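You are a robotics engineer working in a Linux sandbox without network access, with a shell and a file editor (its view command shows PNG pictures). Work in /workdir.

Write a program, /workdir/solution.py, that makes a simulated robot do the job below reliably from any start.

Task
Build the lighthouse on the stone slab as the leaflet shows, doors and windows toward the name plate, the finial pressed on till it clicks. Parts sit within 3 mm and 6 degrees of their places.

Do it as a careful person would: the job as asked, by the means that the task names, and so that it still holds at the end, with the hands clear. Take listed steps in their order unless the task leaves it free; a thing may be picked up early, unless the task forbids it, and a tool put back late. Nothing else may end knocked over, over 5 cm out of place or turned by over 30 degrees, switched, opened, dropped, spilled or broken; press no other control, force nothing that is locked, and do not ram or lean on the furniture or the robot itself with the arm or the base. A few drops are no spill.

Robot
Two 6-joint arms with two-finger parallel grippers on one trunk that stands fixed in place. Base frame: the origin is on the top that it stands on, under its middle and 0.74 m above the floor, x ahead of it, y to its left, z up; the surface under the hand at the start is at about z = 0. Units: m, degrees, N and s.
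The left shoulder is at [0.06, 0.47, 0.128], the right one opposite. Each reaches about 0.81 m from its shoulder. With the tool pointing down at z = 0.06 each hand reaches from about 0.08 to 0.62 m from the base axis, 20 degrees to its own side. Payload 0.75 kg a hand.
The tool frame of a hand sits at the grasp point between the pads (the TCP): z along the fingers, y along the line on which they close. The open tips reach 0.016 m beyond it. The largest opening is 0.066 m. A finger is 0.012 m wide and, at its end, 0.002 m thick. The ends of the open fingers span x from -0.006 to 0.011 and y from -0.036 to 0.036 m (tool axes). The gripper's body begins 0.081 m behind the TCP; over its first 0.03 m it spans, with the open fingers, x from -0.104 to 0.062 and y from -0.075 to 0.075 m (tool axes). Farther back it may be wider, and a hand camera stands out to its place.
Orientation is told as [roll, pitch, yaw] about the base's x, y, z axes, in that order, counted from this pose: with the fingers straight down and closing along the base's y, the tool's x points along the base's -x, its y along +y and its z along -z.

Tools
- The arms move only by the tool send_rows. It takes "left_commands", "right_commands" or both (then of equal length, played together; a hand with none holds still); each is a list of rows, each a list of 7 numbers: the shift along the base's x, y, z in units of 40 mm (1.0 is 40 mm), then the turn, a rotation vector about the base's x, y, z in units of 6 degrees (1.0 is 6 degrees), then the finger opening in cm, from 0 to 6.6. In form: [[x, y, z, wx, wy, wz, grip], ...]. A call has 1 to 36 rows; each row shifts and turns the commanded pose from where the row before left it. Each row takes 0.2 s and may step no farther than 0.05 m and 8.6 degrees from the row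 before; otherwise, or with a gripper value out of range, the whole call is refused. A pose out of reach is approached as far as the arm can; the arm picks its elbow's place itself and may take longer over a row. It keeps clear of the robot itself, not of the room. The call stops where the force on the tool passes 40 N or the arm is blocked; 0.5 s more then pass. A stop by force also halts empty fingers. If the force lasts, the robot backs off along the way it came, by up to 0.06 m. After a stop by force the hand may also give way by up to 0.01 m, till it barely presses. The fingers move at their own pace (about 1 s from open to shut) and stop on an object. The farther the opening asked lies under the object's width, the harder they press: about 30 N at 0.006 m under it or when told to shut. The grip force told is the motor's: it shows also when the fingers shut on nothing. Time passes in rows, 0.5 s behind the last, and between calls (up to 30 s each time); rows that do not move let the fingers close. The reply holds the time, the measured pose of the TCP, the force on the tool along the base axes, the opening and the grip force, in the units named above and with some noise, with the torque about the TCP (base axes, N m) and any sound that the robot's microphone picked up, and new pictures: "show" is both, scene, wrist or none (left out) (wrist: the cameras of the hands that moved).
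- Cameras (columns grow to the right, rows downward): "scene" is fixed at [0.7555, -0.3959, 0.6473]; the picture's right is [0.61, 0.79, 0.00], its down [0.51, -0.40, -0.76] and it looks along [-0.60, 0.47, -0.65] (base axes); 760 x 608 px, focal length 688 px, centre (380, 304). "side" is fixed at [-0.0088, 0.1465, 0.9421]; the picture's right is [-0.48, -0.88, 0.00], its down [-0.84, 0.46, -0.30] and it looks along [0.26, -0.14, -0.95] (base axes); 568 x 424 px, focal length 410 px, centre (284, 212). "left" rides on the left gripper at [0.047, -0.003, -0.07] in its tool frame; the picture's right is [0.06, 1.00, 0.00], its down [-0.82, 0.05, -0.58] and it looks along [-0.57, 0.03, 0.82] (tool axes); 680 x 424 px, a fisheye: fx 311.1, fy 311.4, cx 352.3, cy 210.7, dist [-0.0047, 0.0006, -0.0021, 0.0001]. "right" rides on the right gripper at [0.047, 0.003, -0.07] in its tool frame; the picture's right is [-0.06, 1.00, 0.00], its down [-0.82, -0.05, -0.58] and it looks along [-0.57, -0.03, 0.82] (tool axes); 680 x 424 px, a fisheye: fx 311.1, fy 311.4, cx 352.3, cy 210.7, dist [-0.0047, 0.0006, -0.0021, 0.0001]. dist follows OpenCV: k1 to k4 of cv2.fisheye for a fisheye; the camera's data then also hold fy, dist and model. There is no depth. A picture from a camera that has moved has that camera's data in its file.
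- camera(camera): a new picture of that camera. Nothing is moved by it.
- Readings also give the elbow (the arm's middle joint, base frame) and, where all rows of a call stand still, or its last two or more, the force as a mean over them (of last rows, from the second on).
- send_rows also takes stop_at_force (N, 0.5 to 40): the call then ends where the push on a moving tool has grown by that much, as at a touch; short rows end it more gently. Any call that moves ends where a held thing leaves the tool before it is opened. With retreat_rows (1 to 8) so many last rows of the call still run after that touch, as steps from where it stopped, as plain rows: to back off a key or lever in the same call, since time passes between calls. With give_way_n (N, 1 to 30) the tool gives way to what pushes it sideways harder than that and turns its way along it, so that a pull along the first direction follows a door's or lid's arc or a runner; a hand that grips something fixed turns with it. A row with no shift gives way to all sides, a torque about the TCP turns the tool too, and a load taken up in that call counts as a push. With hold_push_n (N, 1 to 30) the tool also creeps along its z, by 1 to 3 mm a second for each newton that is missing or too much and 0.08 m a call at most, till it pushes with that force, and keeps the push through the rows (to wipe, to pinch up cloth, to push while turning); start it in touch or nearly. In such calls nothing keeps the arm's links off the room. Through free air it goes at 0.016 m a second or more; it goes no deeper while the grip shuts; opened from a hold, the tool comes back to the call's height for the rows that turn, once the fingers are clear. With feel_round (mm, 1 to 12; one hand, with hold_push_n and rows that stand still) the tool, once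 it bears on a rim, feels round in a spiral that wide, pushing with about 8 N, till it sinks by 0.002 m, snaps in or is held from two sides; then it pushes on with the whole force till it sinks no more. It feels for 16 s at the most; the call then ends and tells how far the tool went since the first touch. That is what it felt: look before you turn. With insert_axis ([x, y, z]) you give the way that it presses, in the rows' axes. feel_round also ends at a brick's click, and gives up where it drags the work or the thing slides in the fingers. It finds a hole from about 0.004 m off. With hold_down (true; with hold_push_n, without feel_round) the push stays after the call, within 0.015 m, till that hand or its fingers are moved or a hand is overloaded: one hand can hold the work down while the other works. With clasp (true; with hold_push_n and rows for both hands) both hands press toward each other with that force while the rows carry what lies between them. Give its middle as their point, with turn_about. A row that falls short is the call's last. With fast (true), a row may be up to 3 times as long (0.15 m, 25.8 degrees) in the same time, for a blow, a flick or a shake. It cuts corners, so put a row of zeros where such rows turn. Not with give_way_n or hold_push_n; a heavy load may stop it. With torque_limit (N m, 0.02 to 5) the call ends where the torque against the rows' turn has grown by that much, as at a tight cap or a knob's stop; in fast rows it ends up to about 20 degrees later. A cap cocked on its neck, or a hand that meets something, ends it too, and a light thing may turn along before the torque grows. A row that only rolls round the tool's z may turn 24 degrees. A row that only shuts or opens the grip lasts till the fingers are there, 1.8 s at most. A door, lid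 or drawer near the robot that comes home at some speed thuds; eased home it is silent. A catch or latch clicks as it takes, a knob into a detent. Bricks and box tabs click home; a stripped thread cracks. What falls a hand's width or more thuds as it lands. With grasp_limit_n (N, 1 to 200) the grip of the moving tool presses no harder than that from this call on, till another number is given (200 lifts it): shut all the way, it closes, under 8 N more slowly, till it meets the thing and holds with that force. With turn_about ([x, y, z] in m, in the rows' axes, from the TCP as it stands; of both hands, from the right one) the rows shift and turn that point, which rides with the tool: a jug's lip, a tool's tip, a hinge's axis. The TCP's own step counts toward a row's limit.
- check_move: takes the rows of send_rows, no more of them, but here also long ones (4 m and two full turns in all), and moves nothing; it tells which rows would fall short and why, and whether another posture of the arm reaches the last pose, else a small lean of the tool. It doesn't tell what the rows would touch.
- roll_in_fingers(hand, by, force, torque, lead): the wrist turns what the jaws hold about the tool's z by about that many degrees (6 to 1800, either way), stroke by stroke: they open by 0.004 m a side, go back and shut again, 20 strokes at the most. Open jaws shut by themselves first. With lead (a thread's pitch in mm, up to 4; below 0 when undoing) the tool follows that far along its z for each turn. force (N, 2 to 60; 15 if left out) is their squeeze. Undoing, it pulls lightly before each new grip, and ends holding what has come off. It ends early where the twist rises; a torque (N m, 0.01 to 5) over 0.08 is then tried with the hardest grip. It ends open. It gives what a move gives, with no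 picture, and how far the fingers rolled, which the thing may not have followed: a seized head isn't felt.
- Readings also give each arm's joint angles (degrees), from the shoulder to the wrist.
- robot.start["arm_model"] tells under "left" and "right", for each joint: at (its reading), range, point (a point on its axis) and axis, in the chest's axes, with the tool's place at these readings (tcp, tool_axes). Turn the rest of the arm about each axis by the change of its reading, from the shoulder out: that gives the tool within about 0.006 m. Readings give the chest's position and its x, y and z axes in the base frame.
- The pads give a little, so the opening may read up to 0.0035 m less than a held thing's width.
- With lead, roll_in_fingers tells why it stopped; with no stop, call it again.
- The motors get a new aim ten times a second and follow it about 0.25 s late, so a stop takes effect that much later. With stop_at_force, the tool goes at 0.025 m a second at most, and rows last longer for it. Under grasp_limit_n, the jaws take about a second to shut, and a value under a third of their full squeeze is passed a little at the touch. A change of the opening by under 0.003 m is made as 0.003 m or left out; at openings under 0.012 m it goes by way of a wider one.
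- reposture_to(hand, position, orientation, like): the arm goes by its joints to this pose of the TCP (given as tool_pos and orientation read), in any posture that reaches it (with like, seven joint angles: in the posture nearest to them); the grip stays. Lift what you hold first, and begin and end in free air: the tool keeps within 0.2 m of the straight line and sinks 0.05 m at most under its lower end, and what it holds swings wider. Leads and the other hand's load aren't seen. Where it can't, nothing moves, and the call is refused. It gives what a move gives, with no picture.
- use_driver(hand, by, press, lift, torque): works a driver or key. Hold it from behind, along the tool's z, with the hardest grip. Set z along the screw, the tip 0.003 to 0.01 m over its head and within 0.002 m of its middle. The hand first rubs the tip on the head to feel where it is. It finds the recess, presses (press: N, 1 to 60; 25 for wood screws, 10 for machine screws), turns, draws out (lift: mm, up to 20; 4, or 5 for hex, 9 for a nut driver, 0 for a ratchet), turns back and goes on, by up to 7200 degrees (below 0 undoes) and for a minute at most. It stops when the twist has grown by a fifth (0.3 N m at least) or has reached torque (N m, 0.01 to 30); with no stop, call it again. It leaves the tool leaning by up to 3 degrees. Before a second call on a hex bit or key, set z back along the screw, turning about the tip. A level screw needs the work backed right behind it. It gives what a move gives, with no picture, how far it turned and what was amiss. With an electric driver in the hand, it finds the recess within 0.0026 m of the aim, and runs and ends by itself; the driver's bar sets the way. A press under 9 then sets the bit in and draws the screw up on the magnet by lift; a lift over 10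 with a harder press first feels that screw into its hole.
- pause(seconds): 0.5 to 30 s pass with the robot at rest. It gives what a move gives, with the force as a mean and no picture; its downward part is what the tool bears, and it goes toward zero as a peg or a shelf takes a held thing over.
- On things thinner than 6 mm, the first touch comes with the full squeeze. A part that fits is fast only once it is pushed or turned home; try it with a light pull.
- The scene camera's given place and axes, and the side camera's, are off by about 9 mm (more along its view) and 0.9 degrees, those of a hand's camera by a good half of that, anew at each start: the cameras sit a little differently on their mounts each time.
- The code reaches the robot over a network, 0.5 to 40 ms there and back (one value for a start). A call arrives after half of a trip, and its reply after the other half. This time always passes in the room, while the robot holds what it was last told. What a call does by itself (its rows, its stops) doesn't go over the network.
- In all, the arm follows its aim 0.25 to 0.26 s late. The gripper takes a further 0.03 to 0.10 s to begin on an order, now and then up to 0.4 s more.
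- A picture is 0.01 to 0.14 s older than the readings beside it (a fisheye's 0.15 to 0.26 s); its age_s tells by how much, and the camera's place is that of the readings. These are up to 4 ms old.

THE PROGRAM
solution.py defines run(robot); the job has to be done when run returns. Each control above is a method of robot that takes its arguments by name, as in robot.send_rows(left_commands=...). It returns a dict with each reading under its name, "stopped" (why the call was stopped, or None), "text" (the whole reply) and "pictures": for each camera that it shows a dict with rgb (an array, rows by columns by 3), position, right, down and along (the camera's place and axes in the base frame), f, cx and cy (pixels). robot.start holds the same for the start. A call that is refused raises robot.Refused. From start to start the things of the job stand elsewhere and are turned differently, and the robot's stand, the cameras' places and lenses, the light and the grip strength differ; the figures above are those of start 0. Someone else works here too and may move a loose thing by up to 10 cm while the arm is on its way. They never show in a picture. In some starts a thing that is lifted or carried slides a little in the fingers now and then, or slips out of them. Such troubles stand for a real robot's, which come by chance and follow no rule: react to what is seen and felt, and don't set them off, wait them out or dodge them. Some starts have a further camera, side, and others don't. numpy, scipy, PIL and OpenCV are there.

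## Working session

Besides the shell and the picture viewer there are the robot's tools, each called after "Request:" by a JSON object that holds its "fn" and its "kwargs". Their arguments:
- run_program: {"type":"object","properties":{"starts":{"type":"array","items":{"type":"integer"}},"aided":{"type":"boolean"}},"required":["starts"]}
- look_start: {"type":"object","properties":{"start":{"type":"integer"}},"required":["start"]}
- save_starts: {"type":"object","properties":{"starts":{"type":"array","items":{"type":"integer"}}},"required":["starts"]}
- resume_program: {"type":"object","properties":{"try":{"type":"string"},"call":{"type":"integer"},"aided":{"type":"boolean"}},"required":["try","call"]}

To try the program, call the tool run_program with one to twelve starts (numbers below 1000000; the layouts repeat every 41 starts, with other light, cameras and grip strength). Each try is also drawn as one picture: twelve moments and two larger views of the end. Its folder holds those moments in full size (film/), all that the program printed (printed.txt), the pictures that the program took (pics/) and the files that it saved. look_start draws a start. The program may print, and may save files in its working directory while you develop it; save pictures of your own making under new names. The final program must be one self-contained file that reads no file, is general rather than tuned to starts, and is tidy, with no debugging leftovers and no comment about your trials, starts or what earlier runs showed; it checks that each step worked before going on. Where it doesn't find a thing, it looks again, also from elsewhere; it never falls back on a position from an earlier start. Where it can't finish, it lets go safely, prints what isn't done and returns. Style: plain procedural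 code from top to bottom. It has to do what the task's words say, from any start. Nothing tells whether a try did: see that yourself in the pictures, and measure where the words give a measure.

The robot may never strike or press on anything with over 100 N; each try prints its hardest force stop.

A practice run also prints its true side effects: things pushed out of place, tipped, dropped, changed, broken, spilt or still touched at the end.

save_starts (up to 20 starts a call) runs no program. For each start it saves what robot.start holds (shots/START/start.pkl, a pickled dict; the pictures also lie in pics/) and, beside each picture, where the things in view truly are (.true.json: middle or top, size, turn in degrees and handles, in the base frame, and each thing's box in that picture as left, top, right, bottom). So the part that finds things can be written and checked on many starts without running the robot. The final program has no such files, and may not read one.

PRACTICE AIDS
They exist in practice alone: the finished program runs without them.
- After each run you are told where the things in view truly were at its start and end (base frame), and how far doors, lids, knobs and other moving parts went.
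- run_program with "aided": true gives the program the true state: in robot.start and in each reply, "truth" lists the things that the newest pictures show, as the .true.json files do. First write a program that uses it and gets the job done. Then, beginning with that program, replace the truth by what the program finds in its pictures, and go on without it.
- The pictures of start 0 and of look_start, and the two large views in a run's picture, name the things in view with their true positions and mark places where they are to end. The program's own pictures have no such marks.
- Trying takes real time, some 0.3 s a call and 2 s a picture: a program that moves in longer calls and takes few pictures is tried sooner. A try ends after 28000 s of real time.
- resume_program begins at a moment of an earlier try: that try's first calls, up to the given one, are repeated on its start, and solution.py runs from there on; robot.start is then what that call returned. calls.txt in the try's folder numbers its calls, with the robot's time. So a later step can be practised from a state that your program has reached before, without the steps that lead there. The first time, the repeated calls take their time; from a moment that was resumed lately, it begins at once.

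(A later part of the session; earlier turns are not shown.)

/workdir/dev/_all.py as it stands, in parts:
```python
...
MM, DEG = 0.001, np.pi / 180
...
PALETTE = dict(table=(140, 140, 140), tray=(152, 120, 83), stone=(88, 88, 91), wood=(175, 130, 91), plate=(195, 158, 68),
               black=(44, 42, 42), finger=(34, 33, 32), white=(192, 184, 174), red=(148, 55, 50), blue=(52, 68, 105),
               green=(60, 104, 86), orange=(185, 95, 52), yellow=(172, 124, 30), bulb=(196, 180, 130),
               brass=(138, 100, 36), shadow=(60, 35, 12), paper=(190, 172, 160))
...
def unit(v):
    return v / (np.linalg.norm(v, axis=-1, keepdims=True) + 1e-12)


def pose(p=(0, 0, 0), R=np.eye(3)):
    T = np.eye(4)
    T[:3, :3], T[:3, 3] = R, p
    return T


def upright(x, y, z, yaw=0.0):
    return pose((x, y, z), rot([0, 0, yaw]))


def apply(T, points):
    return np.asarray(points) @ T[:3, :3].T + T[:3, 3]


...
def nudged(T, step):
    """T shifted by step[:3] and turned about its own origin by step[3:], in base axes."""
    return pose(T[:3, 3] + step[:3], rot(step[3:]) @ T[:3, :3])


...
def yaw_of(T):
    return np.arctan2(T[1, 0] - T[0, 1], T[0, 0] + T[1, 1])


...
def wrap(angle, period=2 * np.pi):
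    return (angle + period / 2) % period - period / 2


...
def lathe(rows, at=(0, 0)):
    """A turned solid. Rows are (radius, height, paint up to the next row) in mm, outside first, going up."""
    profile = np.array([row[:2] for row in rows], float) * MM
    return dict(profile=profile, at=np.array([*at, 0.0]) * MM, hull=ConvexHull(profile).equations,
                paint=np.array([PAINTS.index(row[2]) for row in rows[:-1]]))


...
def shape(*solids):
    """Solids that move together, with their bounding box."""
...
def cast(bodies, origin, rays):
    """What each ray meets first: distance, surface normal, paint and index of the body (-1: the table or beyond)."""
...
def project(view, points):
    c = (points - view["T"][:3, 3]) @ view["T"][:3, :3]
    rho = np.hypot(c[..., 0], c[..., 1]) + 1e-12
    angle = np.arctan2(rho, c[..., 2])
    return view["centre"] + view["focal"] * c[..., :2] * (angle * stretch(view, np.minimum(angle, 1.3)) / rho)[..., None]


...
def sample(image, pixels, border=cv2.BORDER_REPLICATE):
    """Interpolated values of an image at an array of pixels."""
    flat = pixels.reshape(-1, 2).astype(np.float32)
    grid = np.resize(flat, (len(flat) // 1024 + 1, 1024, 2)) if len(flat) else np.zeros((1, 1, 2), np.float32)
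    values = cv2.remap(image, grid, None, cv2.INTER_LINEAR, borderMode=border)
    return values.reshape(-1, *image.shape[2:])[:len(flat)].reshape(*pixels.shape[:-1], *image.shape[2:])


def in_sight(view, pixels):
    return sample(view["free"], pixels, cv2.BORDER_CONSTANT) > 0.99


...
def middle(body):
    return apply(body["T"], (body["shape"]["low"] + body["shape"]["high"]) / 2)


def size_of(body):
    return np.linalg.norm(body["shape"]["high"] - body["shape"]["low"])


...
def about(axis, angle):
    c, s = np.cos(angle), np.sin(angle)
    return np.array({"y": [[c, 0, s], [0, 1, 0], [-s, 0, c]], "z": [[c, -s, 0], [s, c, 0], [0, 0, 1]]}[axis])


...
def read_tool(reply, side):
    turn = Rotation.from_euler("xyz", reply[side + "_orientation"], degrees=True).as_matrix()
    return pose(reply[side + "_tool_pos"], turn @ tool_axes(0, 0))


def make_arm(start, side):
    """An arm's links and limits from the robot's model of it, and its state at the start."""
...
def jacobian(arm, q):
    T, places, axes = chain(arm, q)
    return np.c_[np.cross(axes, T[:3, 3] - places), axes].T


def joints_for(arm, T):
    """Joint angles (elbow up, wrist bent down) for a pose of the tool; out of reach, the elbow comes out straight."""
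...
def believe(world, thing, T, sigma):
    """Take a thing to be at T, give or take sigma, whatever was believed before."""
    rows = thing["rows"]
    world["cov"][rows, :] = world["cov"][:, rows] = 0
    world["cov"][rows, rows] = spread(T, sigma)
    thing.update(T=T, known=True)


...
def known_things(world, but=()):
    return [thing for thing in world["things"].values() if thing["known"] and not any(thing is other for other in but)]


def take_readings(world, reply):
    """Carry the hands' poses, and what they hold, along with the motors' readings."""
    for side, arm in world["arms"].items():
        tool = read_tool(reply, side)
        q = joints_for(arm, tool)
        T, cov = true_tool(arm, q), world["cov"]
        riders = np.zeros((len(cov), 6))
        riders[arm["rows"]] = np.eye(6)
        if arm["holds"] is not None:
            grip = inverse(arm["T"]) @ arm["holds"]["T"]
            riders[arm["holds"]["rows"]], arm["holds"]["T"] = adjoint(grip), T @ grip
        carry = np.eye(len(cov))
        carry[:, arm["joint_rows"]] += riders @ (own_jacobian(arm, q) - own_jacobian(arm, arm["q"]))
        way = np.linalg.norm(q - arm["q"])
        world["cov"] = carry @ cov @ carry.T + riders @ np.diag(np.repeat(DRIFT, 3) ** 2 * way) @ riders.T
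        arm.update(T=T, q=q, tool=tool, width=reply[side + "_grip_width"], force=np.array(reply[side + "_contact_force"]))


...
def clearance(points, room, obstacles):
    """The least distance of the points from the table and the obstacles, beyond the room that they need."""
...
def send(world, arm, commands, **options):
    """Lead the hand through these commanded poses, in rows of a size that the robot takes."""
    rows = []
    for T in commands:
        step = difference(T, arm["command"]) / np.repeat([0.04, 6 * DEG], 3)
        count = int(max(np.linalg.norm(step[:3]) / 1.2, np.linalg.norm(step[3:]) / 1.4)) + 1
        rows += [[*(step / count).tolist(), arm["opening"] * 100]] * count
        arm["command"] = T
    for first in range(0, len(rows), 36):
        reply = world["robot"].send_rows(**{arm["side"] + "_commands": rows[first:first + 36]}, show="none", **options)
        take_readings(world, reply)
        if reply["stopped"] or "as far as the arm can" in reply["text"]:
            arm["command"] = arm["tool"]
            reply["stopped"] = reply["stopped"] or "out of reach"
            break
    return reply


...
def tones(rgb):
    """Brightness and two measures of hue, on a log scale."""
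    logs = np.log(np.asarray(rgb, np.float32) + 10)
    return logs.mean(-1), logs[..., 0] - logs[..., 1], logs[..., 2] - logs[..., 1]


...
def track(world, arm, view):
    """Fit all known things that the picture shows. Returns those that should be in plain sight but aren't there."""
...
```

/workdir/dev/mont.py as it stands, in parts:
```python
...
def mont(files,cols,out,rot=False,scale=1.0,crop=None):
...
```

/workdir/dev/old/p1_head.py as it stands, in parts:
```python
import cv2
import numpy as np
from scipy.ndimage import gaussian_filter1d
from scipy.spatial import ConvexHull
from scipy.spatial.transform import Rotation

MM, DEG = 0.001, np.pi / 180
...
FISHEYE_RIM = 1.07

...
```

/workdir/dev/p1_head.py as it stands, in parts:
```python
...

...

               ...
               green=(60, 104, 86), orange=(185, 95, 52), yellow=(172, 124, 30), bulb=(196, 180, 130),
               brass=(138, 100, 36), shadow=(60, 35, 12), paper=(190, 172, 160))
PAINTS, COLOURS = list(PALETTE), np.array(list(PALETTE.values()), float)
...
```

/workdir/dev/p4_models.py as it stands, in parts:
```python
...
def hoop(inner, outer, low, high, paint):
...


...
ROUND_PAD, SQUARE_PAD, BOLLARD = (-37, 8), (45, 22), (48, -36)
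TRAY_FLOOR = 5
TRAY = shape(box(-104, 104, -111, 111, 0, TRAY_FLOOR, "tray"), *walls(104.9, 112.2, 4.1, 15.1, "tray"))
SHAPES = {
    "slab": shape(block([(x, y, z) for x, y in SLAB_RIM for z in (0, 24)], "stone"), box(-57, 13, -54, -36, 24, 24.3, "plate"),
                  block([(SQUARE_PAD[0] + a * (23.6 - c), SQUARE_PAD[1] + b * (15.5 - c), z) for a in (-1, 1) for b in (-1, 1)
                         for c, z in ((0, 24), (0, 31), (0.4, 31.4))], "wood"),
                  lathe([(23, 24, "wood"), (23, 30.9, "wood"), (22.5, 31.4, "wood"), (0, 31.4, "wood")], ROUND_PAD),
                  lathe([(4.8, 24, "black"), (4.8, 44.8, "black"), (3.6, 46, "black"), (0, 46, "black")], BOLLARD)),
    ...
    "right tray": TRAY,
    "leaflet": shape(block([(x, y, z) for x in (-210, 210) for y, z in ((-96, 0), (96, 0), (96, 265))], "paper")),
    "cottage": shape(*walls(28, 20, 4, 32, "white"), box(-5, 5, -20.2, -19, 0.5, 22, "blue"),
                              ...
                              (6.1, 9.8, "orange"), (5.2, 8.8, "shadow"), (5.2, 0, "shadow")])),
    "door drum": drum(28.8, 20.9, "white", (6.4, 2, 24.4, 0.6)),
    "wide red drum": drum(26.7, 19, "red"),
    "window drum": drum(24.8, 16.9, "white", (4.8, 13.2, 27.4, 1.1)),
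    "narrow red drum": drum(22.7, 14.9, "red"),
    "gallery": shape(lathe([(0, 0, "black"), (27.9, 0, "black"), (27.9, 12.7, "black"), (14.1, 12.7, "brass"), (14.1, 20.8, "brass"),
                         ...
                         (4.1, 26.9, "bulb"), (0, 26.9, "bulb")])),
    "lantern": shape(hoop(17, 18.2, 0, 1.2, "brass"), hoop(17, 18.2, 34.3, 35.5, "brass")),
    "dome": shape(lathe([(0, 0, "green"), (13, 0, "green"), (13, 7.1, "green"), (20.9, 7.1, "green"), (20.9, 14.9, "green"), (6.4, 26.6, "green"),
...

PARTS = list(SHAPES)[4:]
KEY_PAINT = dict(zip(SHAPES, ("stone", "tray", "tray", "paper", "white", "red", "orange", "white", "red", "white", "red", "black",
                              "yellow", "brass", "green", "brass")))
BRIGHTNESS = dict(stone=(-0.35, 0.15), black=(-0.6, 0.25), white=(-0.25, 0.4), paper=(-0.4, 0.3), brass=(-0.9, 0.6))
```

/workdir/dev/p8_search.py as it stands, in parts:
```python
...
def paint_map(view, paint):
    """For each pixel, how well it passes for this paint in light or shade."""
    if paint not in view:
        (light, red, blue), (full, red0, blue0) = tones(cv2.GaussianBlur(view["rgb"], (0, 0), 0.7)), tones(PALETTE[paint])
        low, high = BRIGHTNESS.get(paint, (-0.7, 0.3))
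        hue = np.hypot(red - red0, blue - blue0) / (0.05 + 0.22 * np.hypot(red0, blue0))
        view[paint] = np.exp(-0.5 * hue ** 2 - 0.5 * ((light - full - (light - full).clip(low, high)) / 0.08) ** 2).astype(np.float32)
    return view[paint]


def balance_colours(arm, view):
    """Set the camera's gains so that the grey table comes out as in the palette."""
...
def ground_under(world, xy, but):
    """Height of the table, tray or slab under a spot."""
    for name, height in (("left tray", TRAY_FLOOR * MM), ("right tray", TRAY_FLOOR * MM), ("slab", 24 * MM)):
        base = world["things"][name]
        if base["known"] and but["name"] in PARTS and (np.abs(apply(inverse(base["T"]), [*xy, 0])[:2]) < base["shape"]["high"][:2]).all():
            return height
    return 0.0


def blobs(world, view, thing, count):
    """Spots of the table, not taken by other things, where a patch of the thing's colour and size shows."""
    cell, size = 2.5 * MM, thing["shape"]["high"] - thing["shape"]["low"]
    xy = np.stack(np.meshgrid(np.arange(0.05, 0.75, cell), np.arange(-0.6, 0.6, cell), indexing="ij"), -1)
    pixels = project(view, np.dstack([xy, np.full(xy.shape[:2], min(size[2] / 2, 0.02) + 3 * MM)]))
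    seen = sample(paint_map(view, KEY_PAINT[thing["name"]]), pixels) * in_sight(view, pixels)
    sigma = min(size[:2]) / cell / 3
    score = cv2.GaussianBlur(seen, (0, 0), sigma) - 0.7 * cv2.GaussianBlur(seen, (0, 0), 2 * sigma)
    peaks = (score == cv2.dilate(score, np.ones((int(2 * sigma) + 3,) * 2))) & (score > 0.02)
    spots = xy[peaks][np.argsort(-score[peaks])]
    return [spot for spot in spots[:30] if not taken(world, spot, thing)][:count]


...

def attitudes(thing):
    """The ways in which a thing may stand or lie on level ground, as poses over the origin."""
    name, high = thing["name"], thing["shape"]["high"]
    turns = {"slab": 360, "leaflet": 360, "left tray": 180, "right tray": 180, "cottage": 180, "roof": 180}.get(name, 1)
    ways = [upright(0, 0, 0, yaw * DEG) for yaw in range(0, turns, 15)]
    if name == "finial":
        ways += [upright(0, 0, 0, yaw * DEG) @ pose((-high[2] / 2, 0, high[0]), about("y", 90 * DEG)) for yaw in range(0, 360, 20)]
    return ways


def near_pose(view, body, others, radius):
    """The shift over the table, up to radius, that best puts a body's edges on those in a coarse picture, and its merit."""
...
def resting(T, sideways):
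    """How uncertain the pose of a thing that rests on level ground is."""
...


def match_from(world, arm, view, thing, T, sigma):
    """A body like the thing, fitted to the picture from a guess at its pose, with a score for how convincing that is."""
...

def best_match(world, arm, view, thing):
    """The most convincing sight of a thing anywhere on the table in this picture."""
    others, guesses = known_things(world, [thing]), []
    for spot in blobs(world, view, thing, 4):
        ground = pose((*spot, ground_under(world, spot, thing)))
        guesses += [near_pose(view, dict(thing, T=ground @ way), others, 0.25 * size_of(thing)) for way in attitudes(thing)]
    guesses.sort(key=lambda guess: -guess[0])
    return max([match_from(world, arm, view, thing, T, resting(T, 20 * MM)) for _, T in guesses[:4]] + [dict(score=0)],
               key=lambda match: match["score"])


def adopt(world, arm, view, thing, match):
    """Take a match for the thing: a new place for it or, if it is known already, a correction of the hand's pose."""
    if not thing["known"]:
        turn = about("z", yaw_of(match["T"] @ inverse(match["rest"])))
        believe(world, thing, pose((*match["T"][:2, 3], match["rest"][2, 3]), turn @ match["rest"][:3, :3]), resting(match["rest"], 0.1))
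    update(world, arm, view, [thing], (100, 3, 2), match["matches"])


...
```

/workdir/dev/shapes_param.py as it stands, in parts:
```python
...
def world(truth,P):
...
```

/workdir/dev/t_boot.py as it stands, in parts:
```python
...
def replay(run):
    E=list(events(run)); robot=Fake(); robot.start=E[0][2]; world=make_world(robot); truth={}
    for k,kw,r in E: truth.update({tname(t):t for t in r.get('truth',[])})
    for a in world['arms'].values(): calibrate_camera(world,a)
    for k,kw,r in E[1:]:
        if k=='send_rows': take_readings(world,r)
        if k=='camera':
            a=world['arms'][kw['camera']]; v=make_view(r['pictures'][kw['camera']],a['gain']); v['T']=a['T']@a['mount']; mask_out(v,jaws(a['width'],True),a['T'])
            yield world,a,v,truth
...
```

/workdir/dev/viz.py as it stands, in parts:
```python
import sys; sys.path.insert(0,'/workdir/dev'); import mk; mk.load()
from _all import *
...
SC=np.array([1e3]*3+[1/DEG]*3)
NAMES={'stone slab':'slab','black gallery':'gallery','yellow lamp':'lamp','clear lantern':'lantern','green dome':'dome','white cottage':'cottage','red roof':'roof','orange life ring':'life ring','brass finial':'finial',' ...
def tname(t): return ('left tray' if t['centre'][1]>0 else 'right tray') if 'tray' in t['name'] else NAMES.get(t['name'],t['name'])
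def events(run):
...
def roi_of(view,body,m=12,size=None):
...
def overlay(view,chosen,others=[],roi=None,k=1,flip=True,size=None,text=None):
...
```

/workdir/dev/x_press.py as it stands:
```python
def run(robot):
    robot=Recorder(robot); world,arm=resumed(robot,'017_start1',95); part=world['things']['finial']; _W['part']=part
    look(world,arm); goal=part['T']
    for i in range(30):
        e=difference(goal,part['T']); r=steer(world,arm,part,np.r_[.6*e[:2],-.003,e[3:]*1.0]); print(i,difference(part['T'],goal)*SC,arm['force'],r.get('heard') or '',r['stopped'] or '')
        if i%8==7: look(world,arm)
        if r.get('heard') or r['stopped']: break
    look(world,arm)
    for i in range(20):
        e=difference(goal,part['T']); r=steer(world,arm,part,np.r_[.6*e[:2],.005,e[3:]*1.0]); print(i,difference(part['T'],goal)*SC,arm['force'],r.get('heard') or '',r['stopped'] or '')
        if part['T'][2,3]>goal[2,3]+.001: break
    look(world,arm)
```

View /workdir/v/a.jpg

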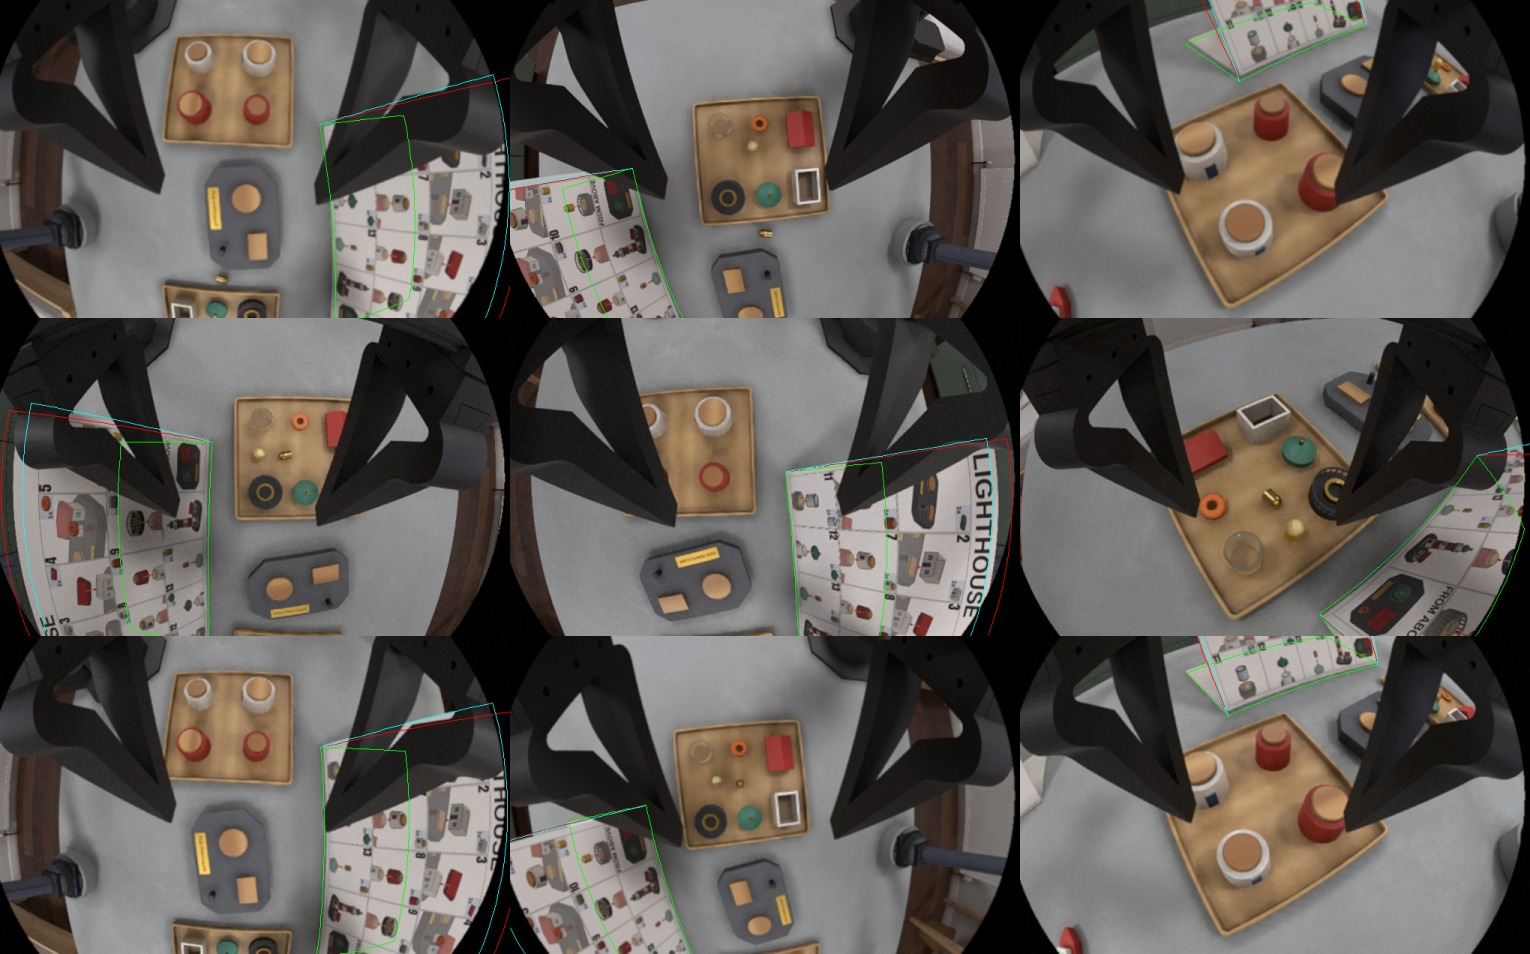

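```bash
cd /workdir; export OMP_NUM_THREADS=1; cat > /tmp/j.py <<'E'
import sys; sys.path.insert(0,'/workdir/dev')
from viz import *
np.set_printoptions(precision=2,suppress=True,linewidth=200)
for run in ('017_start1','017_start5'):
  E=list(events(run))
  for side in('left','right'):
    arm=make_arm(E[0][2],side); C=arm['command']; G=[];Tq=[];Q=[]
    for k,kw,r in E[1:]:
        if k!='send_rows' or side+'_commands' not in kw: continue
        for row in kw[side+'_commands']: C=nudged(C,np.array(row[:6])*np.repeat([.04,6*DEG],3))
        q=joints_for(arm,read_tool(r,side)); Q.append(q); G.append(joints_for(arm,C)-q); Tq.append(jacobian(arm,q).T@np.r_[r[side+'_contact_force'],r[side+'_wrist_torque']])
    G=np.diff(G,axis=0);Tq=np.diff(Tq,axis=0); ok=(np.abs(np.diff(Q,axis=0)).max(1)<2*DEG)&(np.abs(G).max(1)<3*DEG)
    print(run,side,ok.sum(),[(round(float(np.polyfit(G[ok,j],Tq[ok,j],1)[0])),round(float(np.corrcoef(G[ok,j],Tq[ok,j])[0,1]),2)) for j in range(6)])
E
python3 /tmp/j.py
python3 - <<'E'
p='/workdir/dev/p4_models.py'; s=open(p).read()
s=s.replace('((-96, 0), (96, 0), (96, 265))]','((-96, 0), (96, 0), RIDGE)]').replace('TRAY_FLOOR = 5','TRAY_FLOOR, RIDGE = 5, (32, 265)')
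open(p,'w').write(s)
p='/workdir/dev/p8_search.py'; s=open(p).read()
a=s.index('def blobs'); b=s.index('def attitudes')
s=s[:a]+'''def table_grid(cell, height):
    """Points at this height over the part of the table that the arms can reach."""
    return np.stack(np.meshgrid(np.arange(0, 0.8, cell), np.arange(-0.6, 0.6, cell), [height], indexing="ij"), -1)[:, :, 0]


def find_leaflet(world, views):
    """Find the leaflet's stand as the sloping patch of paper that the pictures agree on."""
    cell, best, layers = 6 * MM, (0, None), []
    shares = (0, 0.04, 0.12, 0.25, 0.45)
    for share in shares:
        points = table_grid(cell, share * RIDGE[1] * MM)
        layers.append(sum((sample(paint_map(view, "paper") - paint_map(view, "table"), project(view, points))
                           * in_sight(view, project(view, points))) for view in views))
    xy = np.stack(np.meshgrid(*[np.arange(-48, 49) * cell] * 2, [0], indexing="ij"), -1)[:, :, 0]
    for yaw in np.arange(0, 360, 4) * DEG:
        x, y = (xy @ about("z", yaw)).transpose(2, 0, 1)[:2] / MM
        kernels = [((np.abs(x) < 210) * 1.0 - (np.abs(np.abs(x) - 235) < 25)) * (np.abs(y + 96 - share * (96 + RIDGE[0])) < 6)
                   for share in shares]
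        kernels[0] = -0.7 * (np.abs(x) < 210) * (np.abs(y + 111) < 15)
        score = sum(cv2.filter2D(layer, -1, kernel, borderType=cv2.BORDER_CONSTANT) for layer, kernel in zip(layers, kernels))
        if score.max() > best[0]:
            best = score.max(), upright(*table_grid(cell, 0).reshape(-1, 3)[score.argmax()], yaw)
    if best[0] > 60:
        believe(world, world["things"]["leaflet"], best[1], resting(best[1], 10 * MM))
    return best[0]


def blobs(world, view, thing, count):
    """Spots, not taken by other things, where a patch of the thing's colour and size stands out from the ground."""
    cell, size = 3.5 * MM, thing["shape"]["high"] - thing["shape"]["low"]
    points, others = table_grid(cell, min(size[2] / 2, 0.02) + 3 * MM), known_things(world, [thing])
    pixels, eye = project(view, points), view["T"][:3, 3]
    shown, seen = in_sight(view, pixels), np.zeros(points.shape[:2], np.float32)
    index = np.full(shown.shape, -2)
    index[shown] = cast(others, eye, unit(points[shown] - eye))[3]
    grounds = [-1] + [i for i, other in enumerate(others) if other["name"] in GROUNDS and thing["name"] in PARTS]
    for ground in grounds:
        values = sample(paint_map(view, KEY_PAINT[thing["name"]]), pixels[index == ground])
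        seen[index == ground] = (values - np.median(np.r_[values, 0])) * (1 if ground >= 0 else 0.7)
    sigma = min(size[:2]) / cell / 3
    score = cv2.GaussianBlur(seen, (0, 0), sigma) - 0.7 * cv2.GaussianBlur(seen, (0, 0), 2 * sigma)
    peaks = (score == cv2.dilate(score, np.ones((int(2 * sigma) + 3,) * 2))) & (score > 0.015) & np.isin(index, grounds + [-2])
    return list(points[peaks][np.argsort(-score[peaks])][:count, :2])


def tiles(world):
    """Spots spread evenly over the trays."""
    trays = [tray for tray in known_things(world) if tray["shape"] is TRAY]
    return [apply(tray["T"], (x * MM, y * MM, 0))[:2] for tray in trays for x in (-60, 0, 60) for y in (-64, 0, 64)]


def overlaps(world, body):
    """Whether a part would stand where there is another one already."""
    core = apply(body["T"], (body["shape"]["low"] + body["shape"]["high"]) / 2)[None]
    others = [other for other in known_things(world) if other["name"] not in (body["name"], *GROUNDS)]
    return clearance(core + [0, 0, 2 * MM], np.zeros(1), others) < min(0.6 * body["shape"]["high"][1], core[0, 2])


'''+s[b:]
s=s.replace('''    for name, height in (("left tray", TRAY_FLOOR * MM), ("right tray", TRAY_FLOOR * MM), ("slab", 24 * MM)):''','''    for name, height in GROUNDS.items():''')
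s=s.replace('"leaflet": 360, ','')
a=s.index('def best_match'); b=s.index('def adopt')
s=s[:a]+'''def best_match(world, arm, view, thing):
    """The most convincing sight of a thing anywhere on the table in this picture."""
    others, guesses = known_things(world, [thing]), []
    spots = [(spot, 0.25 * size_of(thing)) for spot in blobs(world, view, thing, 4)]
    for spot, radius in spots + [(spot, 36 * MM) for spot in tiles(world) if thing["name"] == "lantern"]:
        ground = pose((*spot, ground_under(world, spot, thing)))
        guesses += [near_pose(view, dict(thing, T=ground @ way), others, radius) for way in attitudes(thing)]
    guesses = [T for _, T in sorted(guesses, key=lambda guess: -guess[0]) if not overlaps(world, dict(thing, T=T))]
    return max([match_from(world, arm, view, thing, T, resting(T, 20 * MM)) for T in guesses[:4]] + [dict(score=0)],
               key=lambda match: match["score"])


'''+s[b:]
open(p,'w').write(s)
p='/workdir/dev/p4_models.py'; s=open(p).read()
s=s.replace('PARTS = list(SHAPES)[4:]','PARTS = list(SHAPES)[4:]\nGROUNDS = {"left tray": TRAY_FLOOR * MM, "right tray": TRAY_FLOOR * MM, "slab": 24 * MM}').replace("paper=(-0.4, 0.3),","paper=(-0.4, 0.3), table=(-0.45, 0.25),")
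open(p,'w').write(s)
E
cat > dev/t_find.py <<'E'
from t_boot import *
ims=[]
ORDER=['roof','wide red drum','narrow red drum','door drum','window drum','gallery','dome','cottage','life ring','lamp','finial','lantern']
for run in sys.argv[1:]:
    V=[]
    for i,(w,a,v,truth) in enumerate(replay(run)):
        T=w['things']; balance_colours(a,v); V.append((a,v))
        for n in('slab',a['side']+' tray'): adopt(w,a,v,T[n],best_match(w,a,v,T[n]))
        if i==1: break
    t0=time.time(); sc=find_leaflet(w,[v for a,v in V]); t=truth['leaflet']; L=T['leaflet']['T']
    out=f"{run[4:]} leaflet {sc:.0f} {(L[:2,3]-t['centre'][:2])*1e3} {wrap(yaw_of(L)-t['yaw']*DEG)/DEG:.0f} {time.time()-t0:.0f}s"; t0=time.time()
    for n in ORDER:
        M=[(best_match(w,a,v,T[n]),a,v) for a,v in V]; M.sort(key=lambda m:-m[0]['score']); m,a,v=M[0]
        e=np.hypot(*(middle(m)-truth[n]['centre'])[:2])*1e3 if m['score'] else 99
        e2=np.hypot(*(middle(M[1][0])-truth[n]['centre'])[:2])*1e3 if M[1][0]['score'] else 0
        out+=f" | {n[:6]} {m['score']:.2f}"+(' WRONG' if e>10 else '')+(f"({M[1][0]['score']:.2f})" if e2>10 and M[1][0]['score']>.15 else '')
        if e<10: adopt(w,a,v,T[n],m)
    print(out,f'{time.time()-t0:.0f}s',flush=True)
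E
cd dev; python3 -c "import viz"; (python3 t_find.py 011_start12 012_start0 012_start4 012_start7 012_start17 > /tmp/o1 2>&1 &  sleep 2; python3 t_find.py 012_start18 012_start22 012_start34 012_start39 017_start1 017_start5 > /tmp/o2 2>&1; wait); cat /tmp/o1 /tmp/o2
```

```text
017_start1 left 137 [(1, 0.0), (-173, -0.51), (-158, -0.68), (-5, -0.09), (18, 0.19), (1, 0.04)]
017_start1 right 221 [(-35, -0.07), (-62, -0.17), (-139, -0.58), (-7, -0.09), (20, 0.12), (0, -0.03)]
017_start5 left 143 [(-34, -0.12), (-154, -0.47), (-106, -0.44), (-13, -0.21), (-8, -0.1), (-3, -0.29)]
017_start5 right 169 [(-71, -0.14), (-105, -0.28), (-128, -0.51), (4, 0.06), (11, 0.07), (-1, -0.12)]
start12 leaflet 324 [ 350. -261.] 81 1s | roof 0.53(0.26) | wide r 0.09 WRONG | narrow 0.09 WRONG | door d 0.12 WRONG | window 0.12 WRONG | galler 0.68(0.15) | dome 0.68 | cottag 0.21 WRONG | life r 0.62(0.16) | lamp 0.39(0.27) | finial 0.49 WRONG | lanter 0.27 WRONG(0.16) 8s
start0 leaflet 231 [-7. 33.] -5 1s | roof 0.52(0.20) | wide r 0.58 | narrow 0.61 | door d 0.51 WRONG | window 0.56 WRONG(0.17) | galler 0.70 | dome 0.66 | cottag 0.52 | life r 0.60(0.18) | lamp 0.37(0.22) | finial 0.58 WRONG | lanter 0.32 WRONG(0.23) 10s
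start4 leaflet 251 [-154. -258.] -94 1s | roof 0.20 WRONG | wide r 0.65 | narrow 0.65 | door d 0.54 | window 0.57(0.16) | galler 0.21 WRONG(0.19) | dome 0.15 WRONG | cottag 0.20 WRONG(0.18) | life r 0.17 WRONG | lamp 0.29 WRONG(0.19) | finial 0.57 WRONG(0.54) | lanter 0.32 WRONG(0.26) 8s
start7 leaflet 251 [-386.  234.] 75 1s | roof 0.53(0.18) | wide r 0.14 WRONG | narrow 0.13 WRONG | door d 0.16 WRONG | window 0.19 WRONG | galler 0.67(0.53) | dome 0.70(0.63) | cottag 0.41 WRONG(0.23) | life r 0.61(0.15) | lamp 0.28 WRONG(0.20) | finial 0.58 WRONG(0.53) | lanter 0.13 WRONG 8s
start17 leaflet 265 [-6. -8.] -1 1s | roof 0.54(0.22) | wide r 0.64 | narrow 0.67 | door d 0.52 | window 0.56(0.17) | galler 0.68 | dome 0.67 | cottag 0.59 | life r 0.65(0.18) | lamp 0.46 | finial 0.43(0.27) | lanter 0.28 WRONG(0.20) 11s
start18 leaflet 246 [-168. -274.] -86 1s | roof 0.65 WRONG(0.21) | wide r 0.63 | narrow 0.62 | door d 0.54 | window 0.57 | galler 0.22 WRONG | dome 0.17 WRONG | cottag 0.20 WRONG(0.19) | life r 0.31 WRONG(0.20) | lamp 0.28 WRONG(0.27) | finial 0.59 WRONG(0.57) | lanter 0.36 WRONG(0.16) 8s
start22 leaflet 234 [-165. -231.] -98 1s | roof 0.23 WRONG(0.21) | wide r 0.62 | narrow 0.64 | door d 0.52 | window 0.55 | galler 0.19 WRONG | dome 0.16 WRONG | cottag 0.24 WRONG(0.20) | life r 0.22 WRONG(0.18) | lamp 0.29 WRONG(0.17) | finial 0.62 WRONG(0.47) | lanter 0.34 WRONG(0.32) 8s
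start34 leaflet 204 [-165. -223.] -93 1s | roof 0.39 WRONG(0.24) | wide r 0.60 | narrow 0.65 | door d 0.55 | window 0.55 | galler 0.16 WRONG | dome 0.13 WRONG | cottag 0.22 WRONG(0.18) | life r 0.41 WRONG(0.19) | lamp 0.38 | finial 0.28 WRONG(0.25) | lanter 0.35 WRONG(0.20) 9s
start39 leaflet 223 [-135. -276.] -86 1s | roof 0.60 WRONG(0.21) | wide r 0.62 | narrow 0.64(0.18) | door d 0.51 | window 0.53 | galler 0.18 WRONG | dome 0.17 WRONG | cottag 0.26 WRONG(0.23) | life r 0.20 WRONG(0.19) | lamp 0.29 WRONG | finial 0.60 WRONG(0.37) | lanter 0.33 WRONG(0.22) 8s
start1 leaflet 254 [-180. -319.] -115 1s | roof 0.25 WRONG(0.23) | wide r 0.66 WRONG | narrow 0.64 WRONG | door d 0.55 WRONG | window 0.59 WRONG | galler 0.19 WRONG | dome 0.19 WRONG(0.16) | cottag 0.19 WRONG(0.17) | life r 0.21 WRONG | lamp 0.27 WRONG(0.20) | finial 0.59 WRONG(0.57) | lanter 0.28(0.25) 8s
start5 leaflet 240 [-173. -248.] -88 1s | roof 0.30 WRONG(0.28) | wide r 0.63 WRONG(0.16) | narrow 0.64 WRONG(0.16) | door d 0.54 WRONG | window 0.59 WRONG(0.15) | galler 0.22 WRONG(0.21) | dome 0.00 WRONG | cottag 0.24 WRONG(0.19) | life r 0.20 WRONG(0.16) | lamp 0.28 WRONG(0.19) | finial 0.52 WRONG(0.22) | lanter 0.26 WRONG(0.15) 8s
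```

```bash
cd /workdir; export OMP_NUM_THREADS=1; sed -i "s/for k,kw,r in E: truth.update/for k,kw,r in E[::-1]: truth.update/" dev/t_boot.py; cat > /tmp/l.py <<'E'
import sys; sys.path.insert(0,'/workdir/dev')
from t_boot import *
ims=[]
for run in ('012_start4','011_start12','012_start7'):
  for i,(w,a,v,truth) in enumerate(replay(run)):
    balance_colours(a,v)
    t=truth['leaflet']; T=upright(*t['centre'][:2],0,t['yaw']*DEG)
    P=np.array([(x,-96+128*s,265*s) for x in range(-200,200,5) for s in np.arange(.02,.6,.02)])*MM; u=project(v,apply(T,P)); c=sample(v['rgb'],u[in_sight(v,u)]); 
    print(run,i,[np.percentile(x,[25,50,75]).round(2).tolist() for x in np.array(tones(c),float)],np.round(tones(PALETTE['paper']),2).tolist())
    ims+=[v['rgb'][...,::-1].clip(0,255).astype(np.uint8),np.dstack([paint_map(v,'table')*255,0*v['free'],paint_map(v,'paper')*255]).astype(np.uint8)]
    if i==1: break
mont(ims,4,'v/a.jpg',scale=.55)
E
python3 /tmp/l.py
```

```text
012_start4 0 [[4.84, 5.16, 5.27], [0.03, 0.04, 0.04], [-0.02, -0.01, -0.0]] [5.210000038146973, 0.09000000357627869, -0.07000000029802322]
012_start4 1 [[4.61, 5.03, 5.17], [0.03, 0.04, 0.05], [-0.03, -0.01, -0.01]] [5.210000038146973, 0.09000000357627869, -0.07000000029802322]
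011_start12 0 [[4.6, 4.84, 5.06], [0.03, 0.04, 0.05], [-0.03, -0.02, -0.01]] [5.210000038146973, 0.09000000357627869, -0.07000000029802322]
011_start12 1 [[4.91, 5.13, 5.26], [0.03, 0.04, 0.04], [-0.02, -0.01, -0.0]] [5.210000038146973, 0.09000000357627869, -0.07000000029802322]
012_start7 0 [[4.74, 5.03, 5.23], [0.02, 0.04, 0.04], [-0.02, -0.01, 0.0]] [5.210000038146973, 0.09000000357627869, -0.07000000029802322]
012_start7 1 [[4.74, 5.08, 5.14], [0.03, 0.04, 0.05], [-0.03, -0.02, -0.01]] [5.210000038146973, 0.09000000357627869, -0.07000000029802322]
```

View /workdir/v/a.jpg

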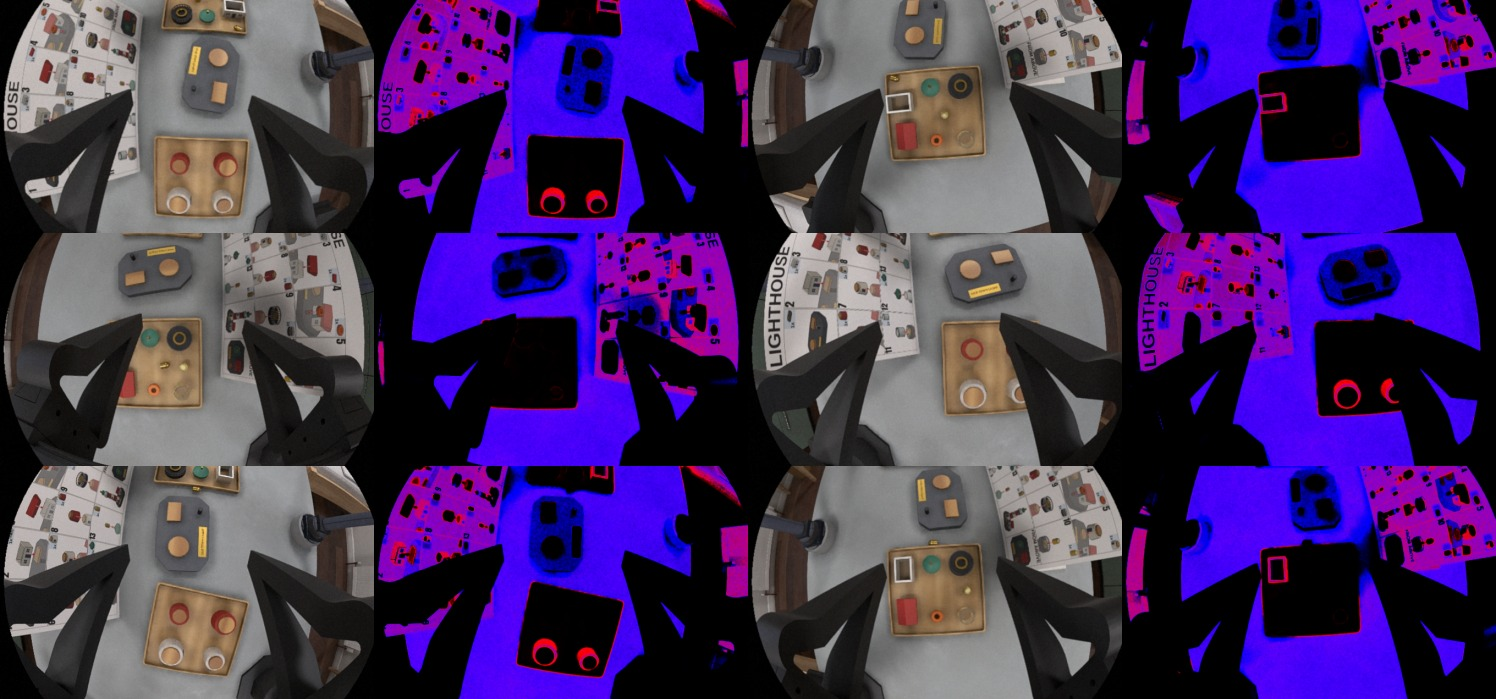

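```bash
cd /workdir; export OMP_NUM_THREADS=1; python3 - <<'E'
p='/workdir/dev/p1_head.py'; s=open(p).read()
s=s.replace('paper=(190, 172, 160)','paper=(179, 171, 168)')
open(p,'w').write(s)
p='/workdir/dev/p8_search.py'; s=open(p).read()
s=s.replace('''    shares = (0, 0.04, 0.12, 0.25, 0.45)
''','''    shares = (0, 0.04, 0.12, 0.25, 0.45)
    papery = [np.tanh(8 * (paint_map(view, "paper") - paint_map(view, "table"))) - paint_map(view, "tray") for view in views]
''').replace('''        layers.append(sum((sample(paint_map(view, "paper") - paint_map(view, "table"), project(view, points))
                           * in_sight(view, project(view, points))) for view in views))''','''        layers.append(sum(sample(paper * view["free"], project(view, points), cv2.BORDER_CONSTANT) for view, paper in zip(views, papery)))''')
s=s.replace('''((np.abs(x) < 210) * 1.0 - (np.abs(np.abs(x) - 235) < 25))''','''((np.abs(x) < 210) - 0.5 * (np.abs(np.abs(x) - 235) < 25))''').replace("-0.7 * (np.abs(x) < 210) * (np.abs(y + 111) < 15)","-0.5 * (np.abs(x) < 210) * (np.abs(y + 108) < 12)")
open(p,'w').write(s)
E
cat > /tmp/f.sh <<'E'
cd /workdir/dev; export OMP_NUM_THREADS=1; python3 -c "import viz"; (python3 $1 011_start12 012_start0 012_start4 012_start7 012_start17 017_start1 > /tmp/o1 2>&1 &  sleep 3; python3 $1 012_start18 012_start22 012_start34 012_start39 017_start5 > /tmp/o2 2>&1; wait); cat /tmp/o1 /tmp/o2
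E
bash /tmp/f.sh t_find.py
```

```text
start12 leaflet 685 [-4. -3.] 1 1s | roof 0.53(0.18) | wide r 0.21 WRONG | narrow 0.67 | door d 0.63 | window 0.61 | galler 0.68 | dome 0.68 | cottag 0.13 WRONG | life r 0.62(0.16) | lamp 0.39(0.26) | finial 0.44(0.29) | lanter 0.27 WRONG(0.16) 9s
start0 leaflet 660 [ 77. -51.] 47 1s | roof 0.52(0.20) | wide r 0.58 | narrow 0.61 | door d 0.51 WRONG | window 0.56 WRONG | galler 0.70 | dome 0.66 | cottag 0.52 | life r 0.60(0.18) | lamp 0.37(0.22) | finial 0.42 | lanter 0.32 WRONG(0.31) 10s
start4 leaflet 584 [ 2. -6.] 2 1s | roof 0.51(0.20) | wide r 0.65 | narrow 0.65 | door d 0.54 | window 0.57(0.16) | galler 0.68 | dome 0.64 | cottag 0.60 | life r 0.60(0.17) | lamp 0.64 | finial 0.43(0.36) | lanter 0.29 WRONG(0.25) 10s
start7 leaflet 532 [ 88. -42.] 71 1s | roof 0.53(0.20) | wide r 0.62 | narrow 0.63 | door d 0.52 | window 0.57 | galler 0.67 | dome 0.70 | cottag 0.55 | life r 0.61(0.19) | lamp 0.27 WRONG(0.22) | finial 0.62 WRONG | lanter 0.37 WRONG(0.24) 9s
start17 leaflet 606 [ 90. -44.] 63 1s | roof 0.54(0.22) | wide r 0.64 | narrow 0.67 | door d 0.52 | window 0.56(0.17) | galler 0.68 | dome 0.67 | cottag 0.59(0.25) | life r 0.65(0.18) | lamp 0.46 | finial 0.43(0.27) | lanter 0.28 WRONG(0.20) 10s
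start1 leaflet 580 [ 0. -1.] 1 1s | roof 0.51(0.23) | wide r 0.66 | narrow 0.64 | door d 0.55(0.16) | window 0.59 | galler 0.63 | dome 0.70 | cottag 0.56 | life r 0.56(0.20) | lamp 0.27 WRONG(0.21) | finial 0.49(0.24) | lanter 0.34 WRONG(0.27) 10s
start18 leaflet 467 [  96. -118.] -70 1s | roof 0.54(0.21) | wide r 0.63 | narrow 0.62 | door d 0.54 | window 0.58(0.16) | galler 0.64 | dome 0.67 | cottag 0.52 | life r 0.60(0.20) | lamp 0.28 WRONG(0.20) | finial 0.44(0.31) | lanter 0.35 WRONG(0.17) 10s
start22 leaflet 640 [3. 3.] 2 1s | roof 0.49(0.21) | wide r 0.62 | narrow 0.64 | door d 0.52(0.15) | window 0.55(0.17) | galler 0.67 | dome 0.68 | cottag 0.51 | life r 0.60(0.18) | lamp 0.17 WRONG | finial 0.61(0.21) | lanter 0.35 WRONG(0.33) 10s
start34 leaflet 645 [  57. -127.] -113 1s | roof 0.49(0.22) | wide r 0.61(0.16) | narrow 0.65 | door d 0.55(0.18) | window 0.55(0.20) | galler 0.68 | dome 0.65 | cottag 0.47(0.32) | life r 0.59(0.19) | lamp 0.38 | finial 0.44(0.28) | lanter 0.34 WRONG(0.22) 10s
start39 leaflet 631 [ 105. -108.] -70 1s | roof 0.60 WRONG(0.21) | wide r 0.62 | narrow 0.64(0.18) | door d 0.51 | window 0.53 | galler 0.67 | dome 0.65 | cottag 0.51(0.26) | life r 0.61(0.21) | lamp 0.40 | finial 0.45 | lanter 0.26 WRONG(0.22) 10s
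start5 leaflet 638 [ 1. -2.] 4 1s | roof 0.56(0.28) | wide r 0.63 WRONG | narrow 0.64 | door d 0.55(0.17) | window 0.59 WRONG | galler 0.69 | dome 0.67 | cottag 0.58 | life r 0.62(0.16) | lamp 0.39(0.19) | finial 0.44(0.38) | lanter 0.32 WRONG(0.18) 9s
```

```bash
cd /workdir; export OMP_NUM_THREADS=1; cat > /tmp/l.py <<'E'
import sys; sys.path.insert(0,'/workdir/dev')
from t_boot import *
ims=[]
for run in ('011_start12','012_start0','012_start4','012_start7','012_start18','012_start22'):
  row=[]
  for i,(w,a,v,truth) in enumerate(replay(run)):
    T=w['things']
    if i<2:
        balance_colours(a,v)
        for n in('slab',a['side']+' tray'): adopt(w,a,v,T[n],best_match(w,a,v,T[n]))
    t=truth['lantern']; side='left' if t['centre'][1]>0 else 'right'
    if a['side']!=side or i in(5,9): continue
    track(w,a,v); tr=T[side+' tray']['T'][:3,3]-truth[side+' tray']['centre']
    P=upright(*(t['centre']+tr)[:2],.005); m=match_from(w,a,v,T['lantern'],P,resting(P,4*MM))
    roi=roi_of(v,m,m=4); row+=[overlay(v,[],roi=roi,size=190,text=f"{run[9:]}/{i} {m['score']:.2f}"),overlay(v,[m],known_things(w),roi=roi,size=190)]
  ims+=row[:8]
mont(ims,8,'v/a.jpg')
E
python3 /tmp/l.py
```

```text
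(no output)
```

View /workdir/v/a.jpg

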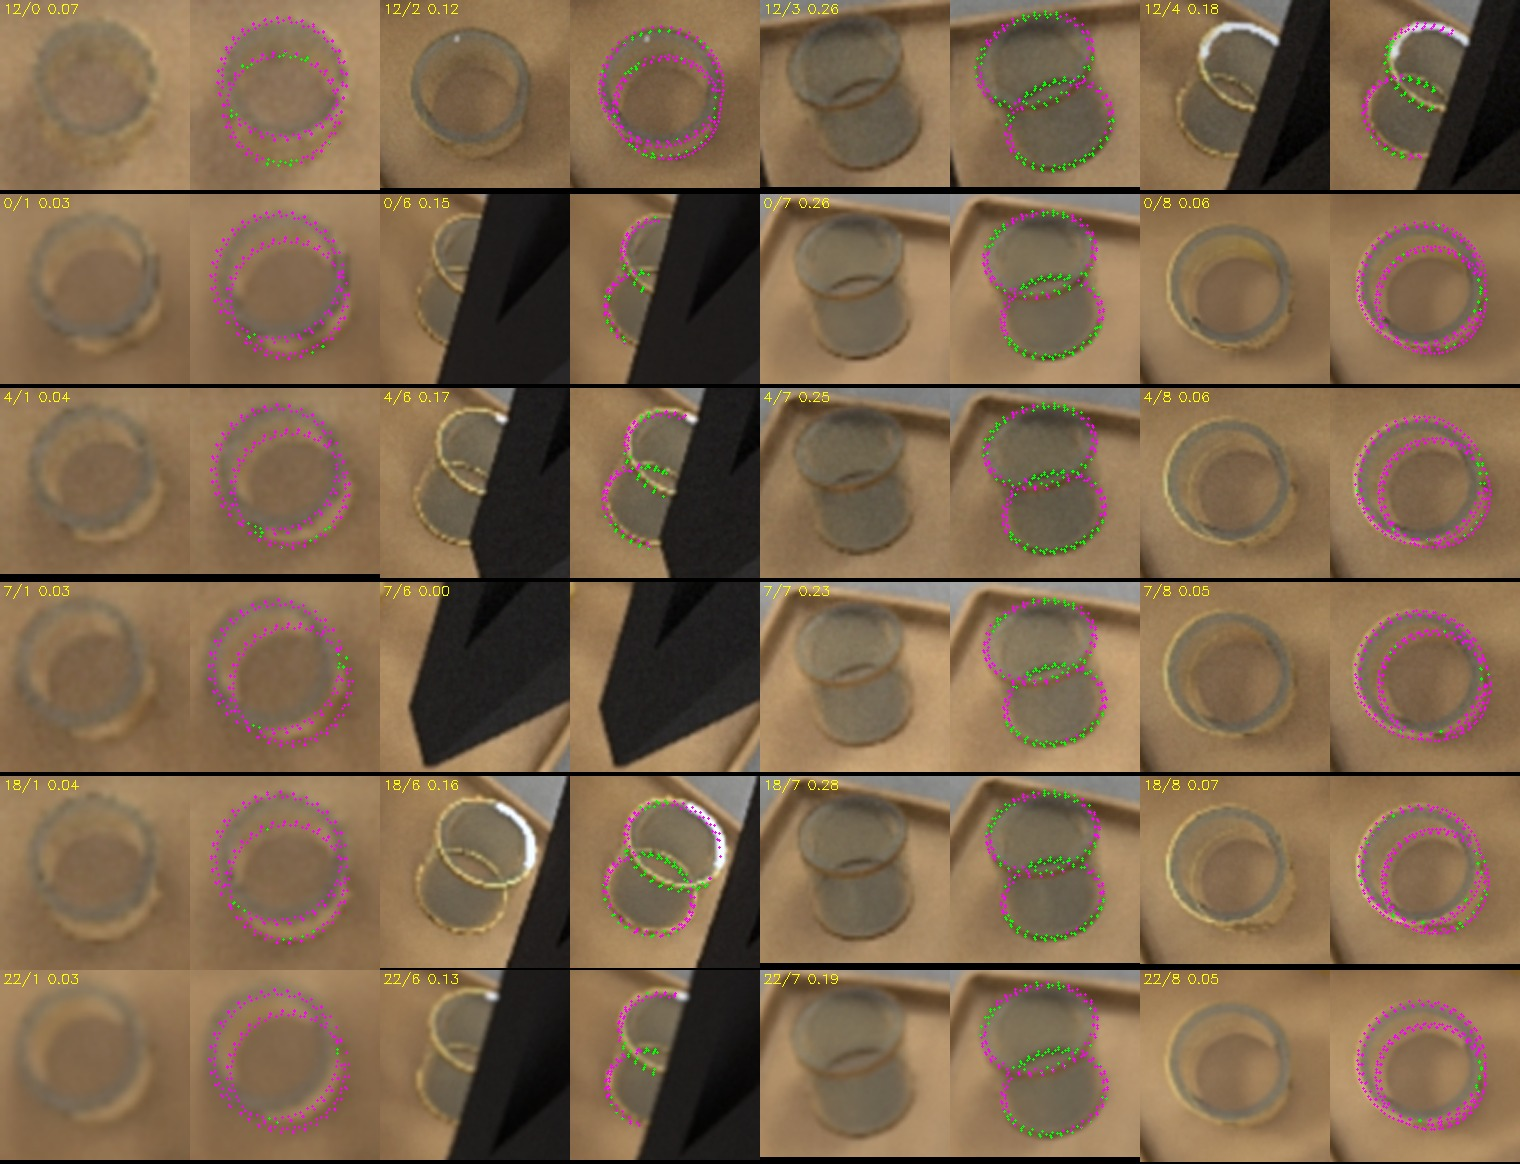

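```bash
cd /workdir; export OMP_NUM_THREADS=1; python3 - <<'E'
p='/workdir/dev/p1_head.py'; s=open(p).read()
s=s.replace('paper=(179, 171, 168)','paper=(179, 171, 168), glass=(180, 188, 178), smoke=(118, 112, 95)')
open(p,'w').write(s)
p='/workdir/dev/p4_models.py'; s=open(p).read()
s=s.replace('''shape(hoop(17, 18.2, 0, 1.2, "brass"), hoop(17, 18.2, 34.3, 35.5, "brass"))''','''shape(lathe([(14.6, 0, "smoke"), (17.7, 0, "brass"), (17.7, 1.6, "glass"), (17.7, 34.2, "brass"), (17.7, 35.8, "smoke"),
                            (14.6, 35.8, "glass"), (14.6, 0, "glass")]))''')
a=s.index('KEY_PAINT'); b=s.index('BRIGHTNESS')
s=s[:a]+'''KEY_PAINTS = dict(zip(SHAPES, ("stone", "tray", "tray", "paper", "white", "red", "orange", "white", "red", "white", "red", "black",
                               "yellow bulb", "smoke", "green", "brass")))
'''+s[b:]
open(p,'w').write(s)
p='/workdir/dev/p8_search.py'; s=open(p).read()
s=s.replace('''values = sample(paint_map(view, KEY_PAINT[thing["name"]]), pixels[index == ground])''','''values = sum(sample(paint_map(view, paint), pixels[index == ground]) for paint in KEY_PAINTS[thing["name"]].split())''')
s=s.replace('''    spots = [(spot, 0.25 * size_of(thing)) for spot in blobs(world, view, thing, 4)]
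    for spot, radius in spots + [(spot, 36 * MM) for spot in tiles(world) if thing["name"] == "lantern"]:
''','''    for spot in blobs(world, view, thing, 4):
''').replace("others, radius) for way","others, 0.25 * size_of(thing)) for way")
a=s.index('def tiles'); b=s.index('def overlaps'); s=s[:a]+s[b:]
s=s.replace("(0, 0.04, 0.12, 0.25, 0.45)","(0, 0.03, 0.09, 0.2)").replace("-0.5 * (np.abs(x) < 210) * (np.abs(y + 108) < 12)","-1.0 * (np.abs(x) < 210) * (np.abs(y + 108) < 12)")
open(p,'w').write(s)
E
python3 /tmp/l.py; cp v/a.jpg v/b.jpg; cd dev; python3 zoom.py 105 lantern 017_start1:74,75,76,77,78,79,81,85,86
```

```text
(no output)
```

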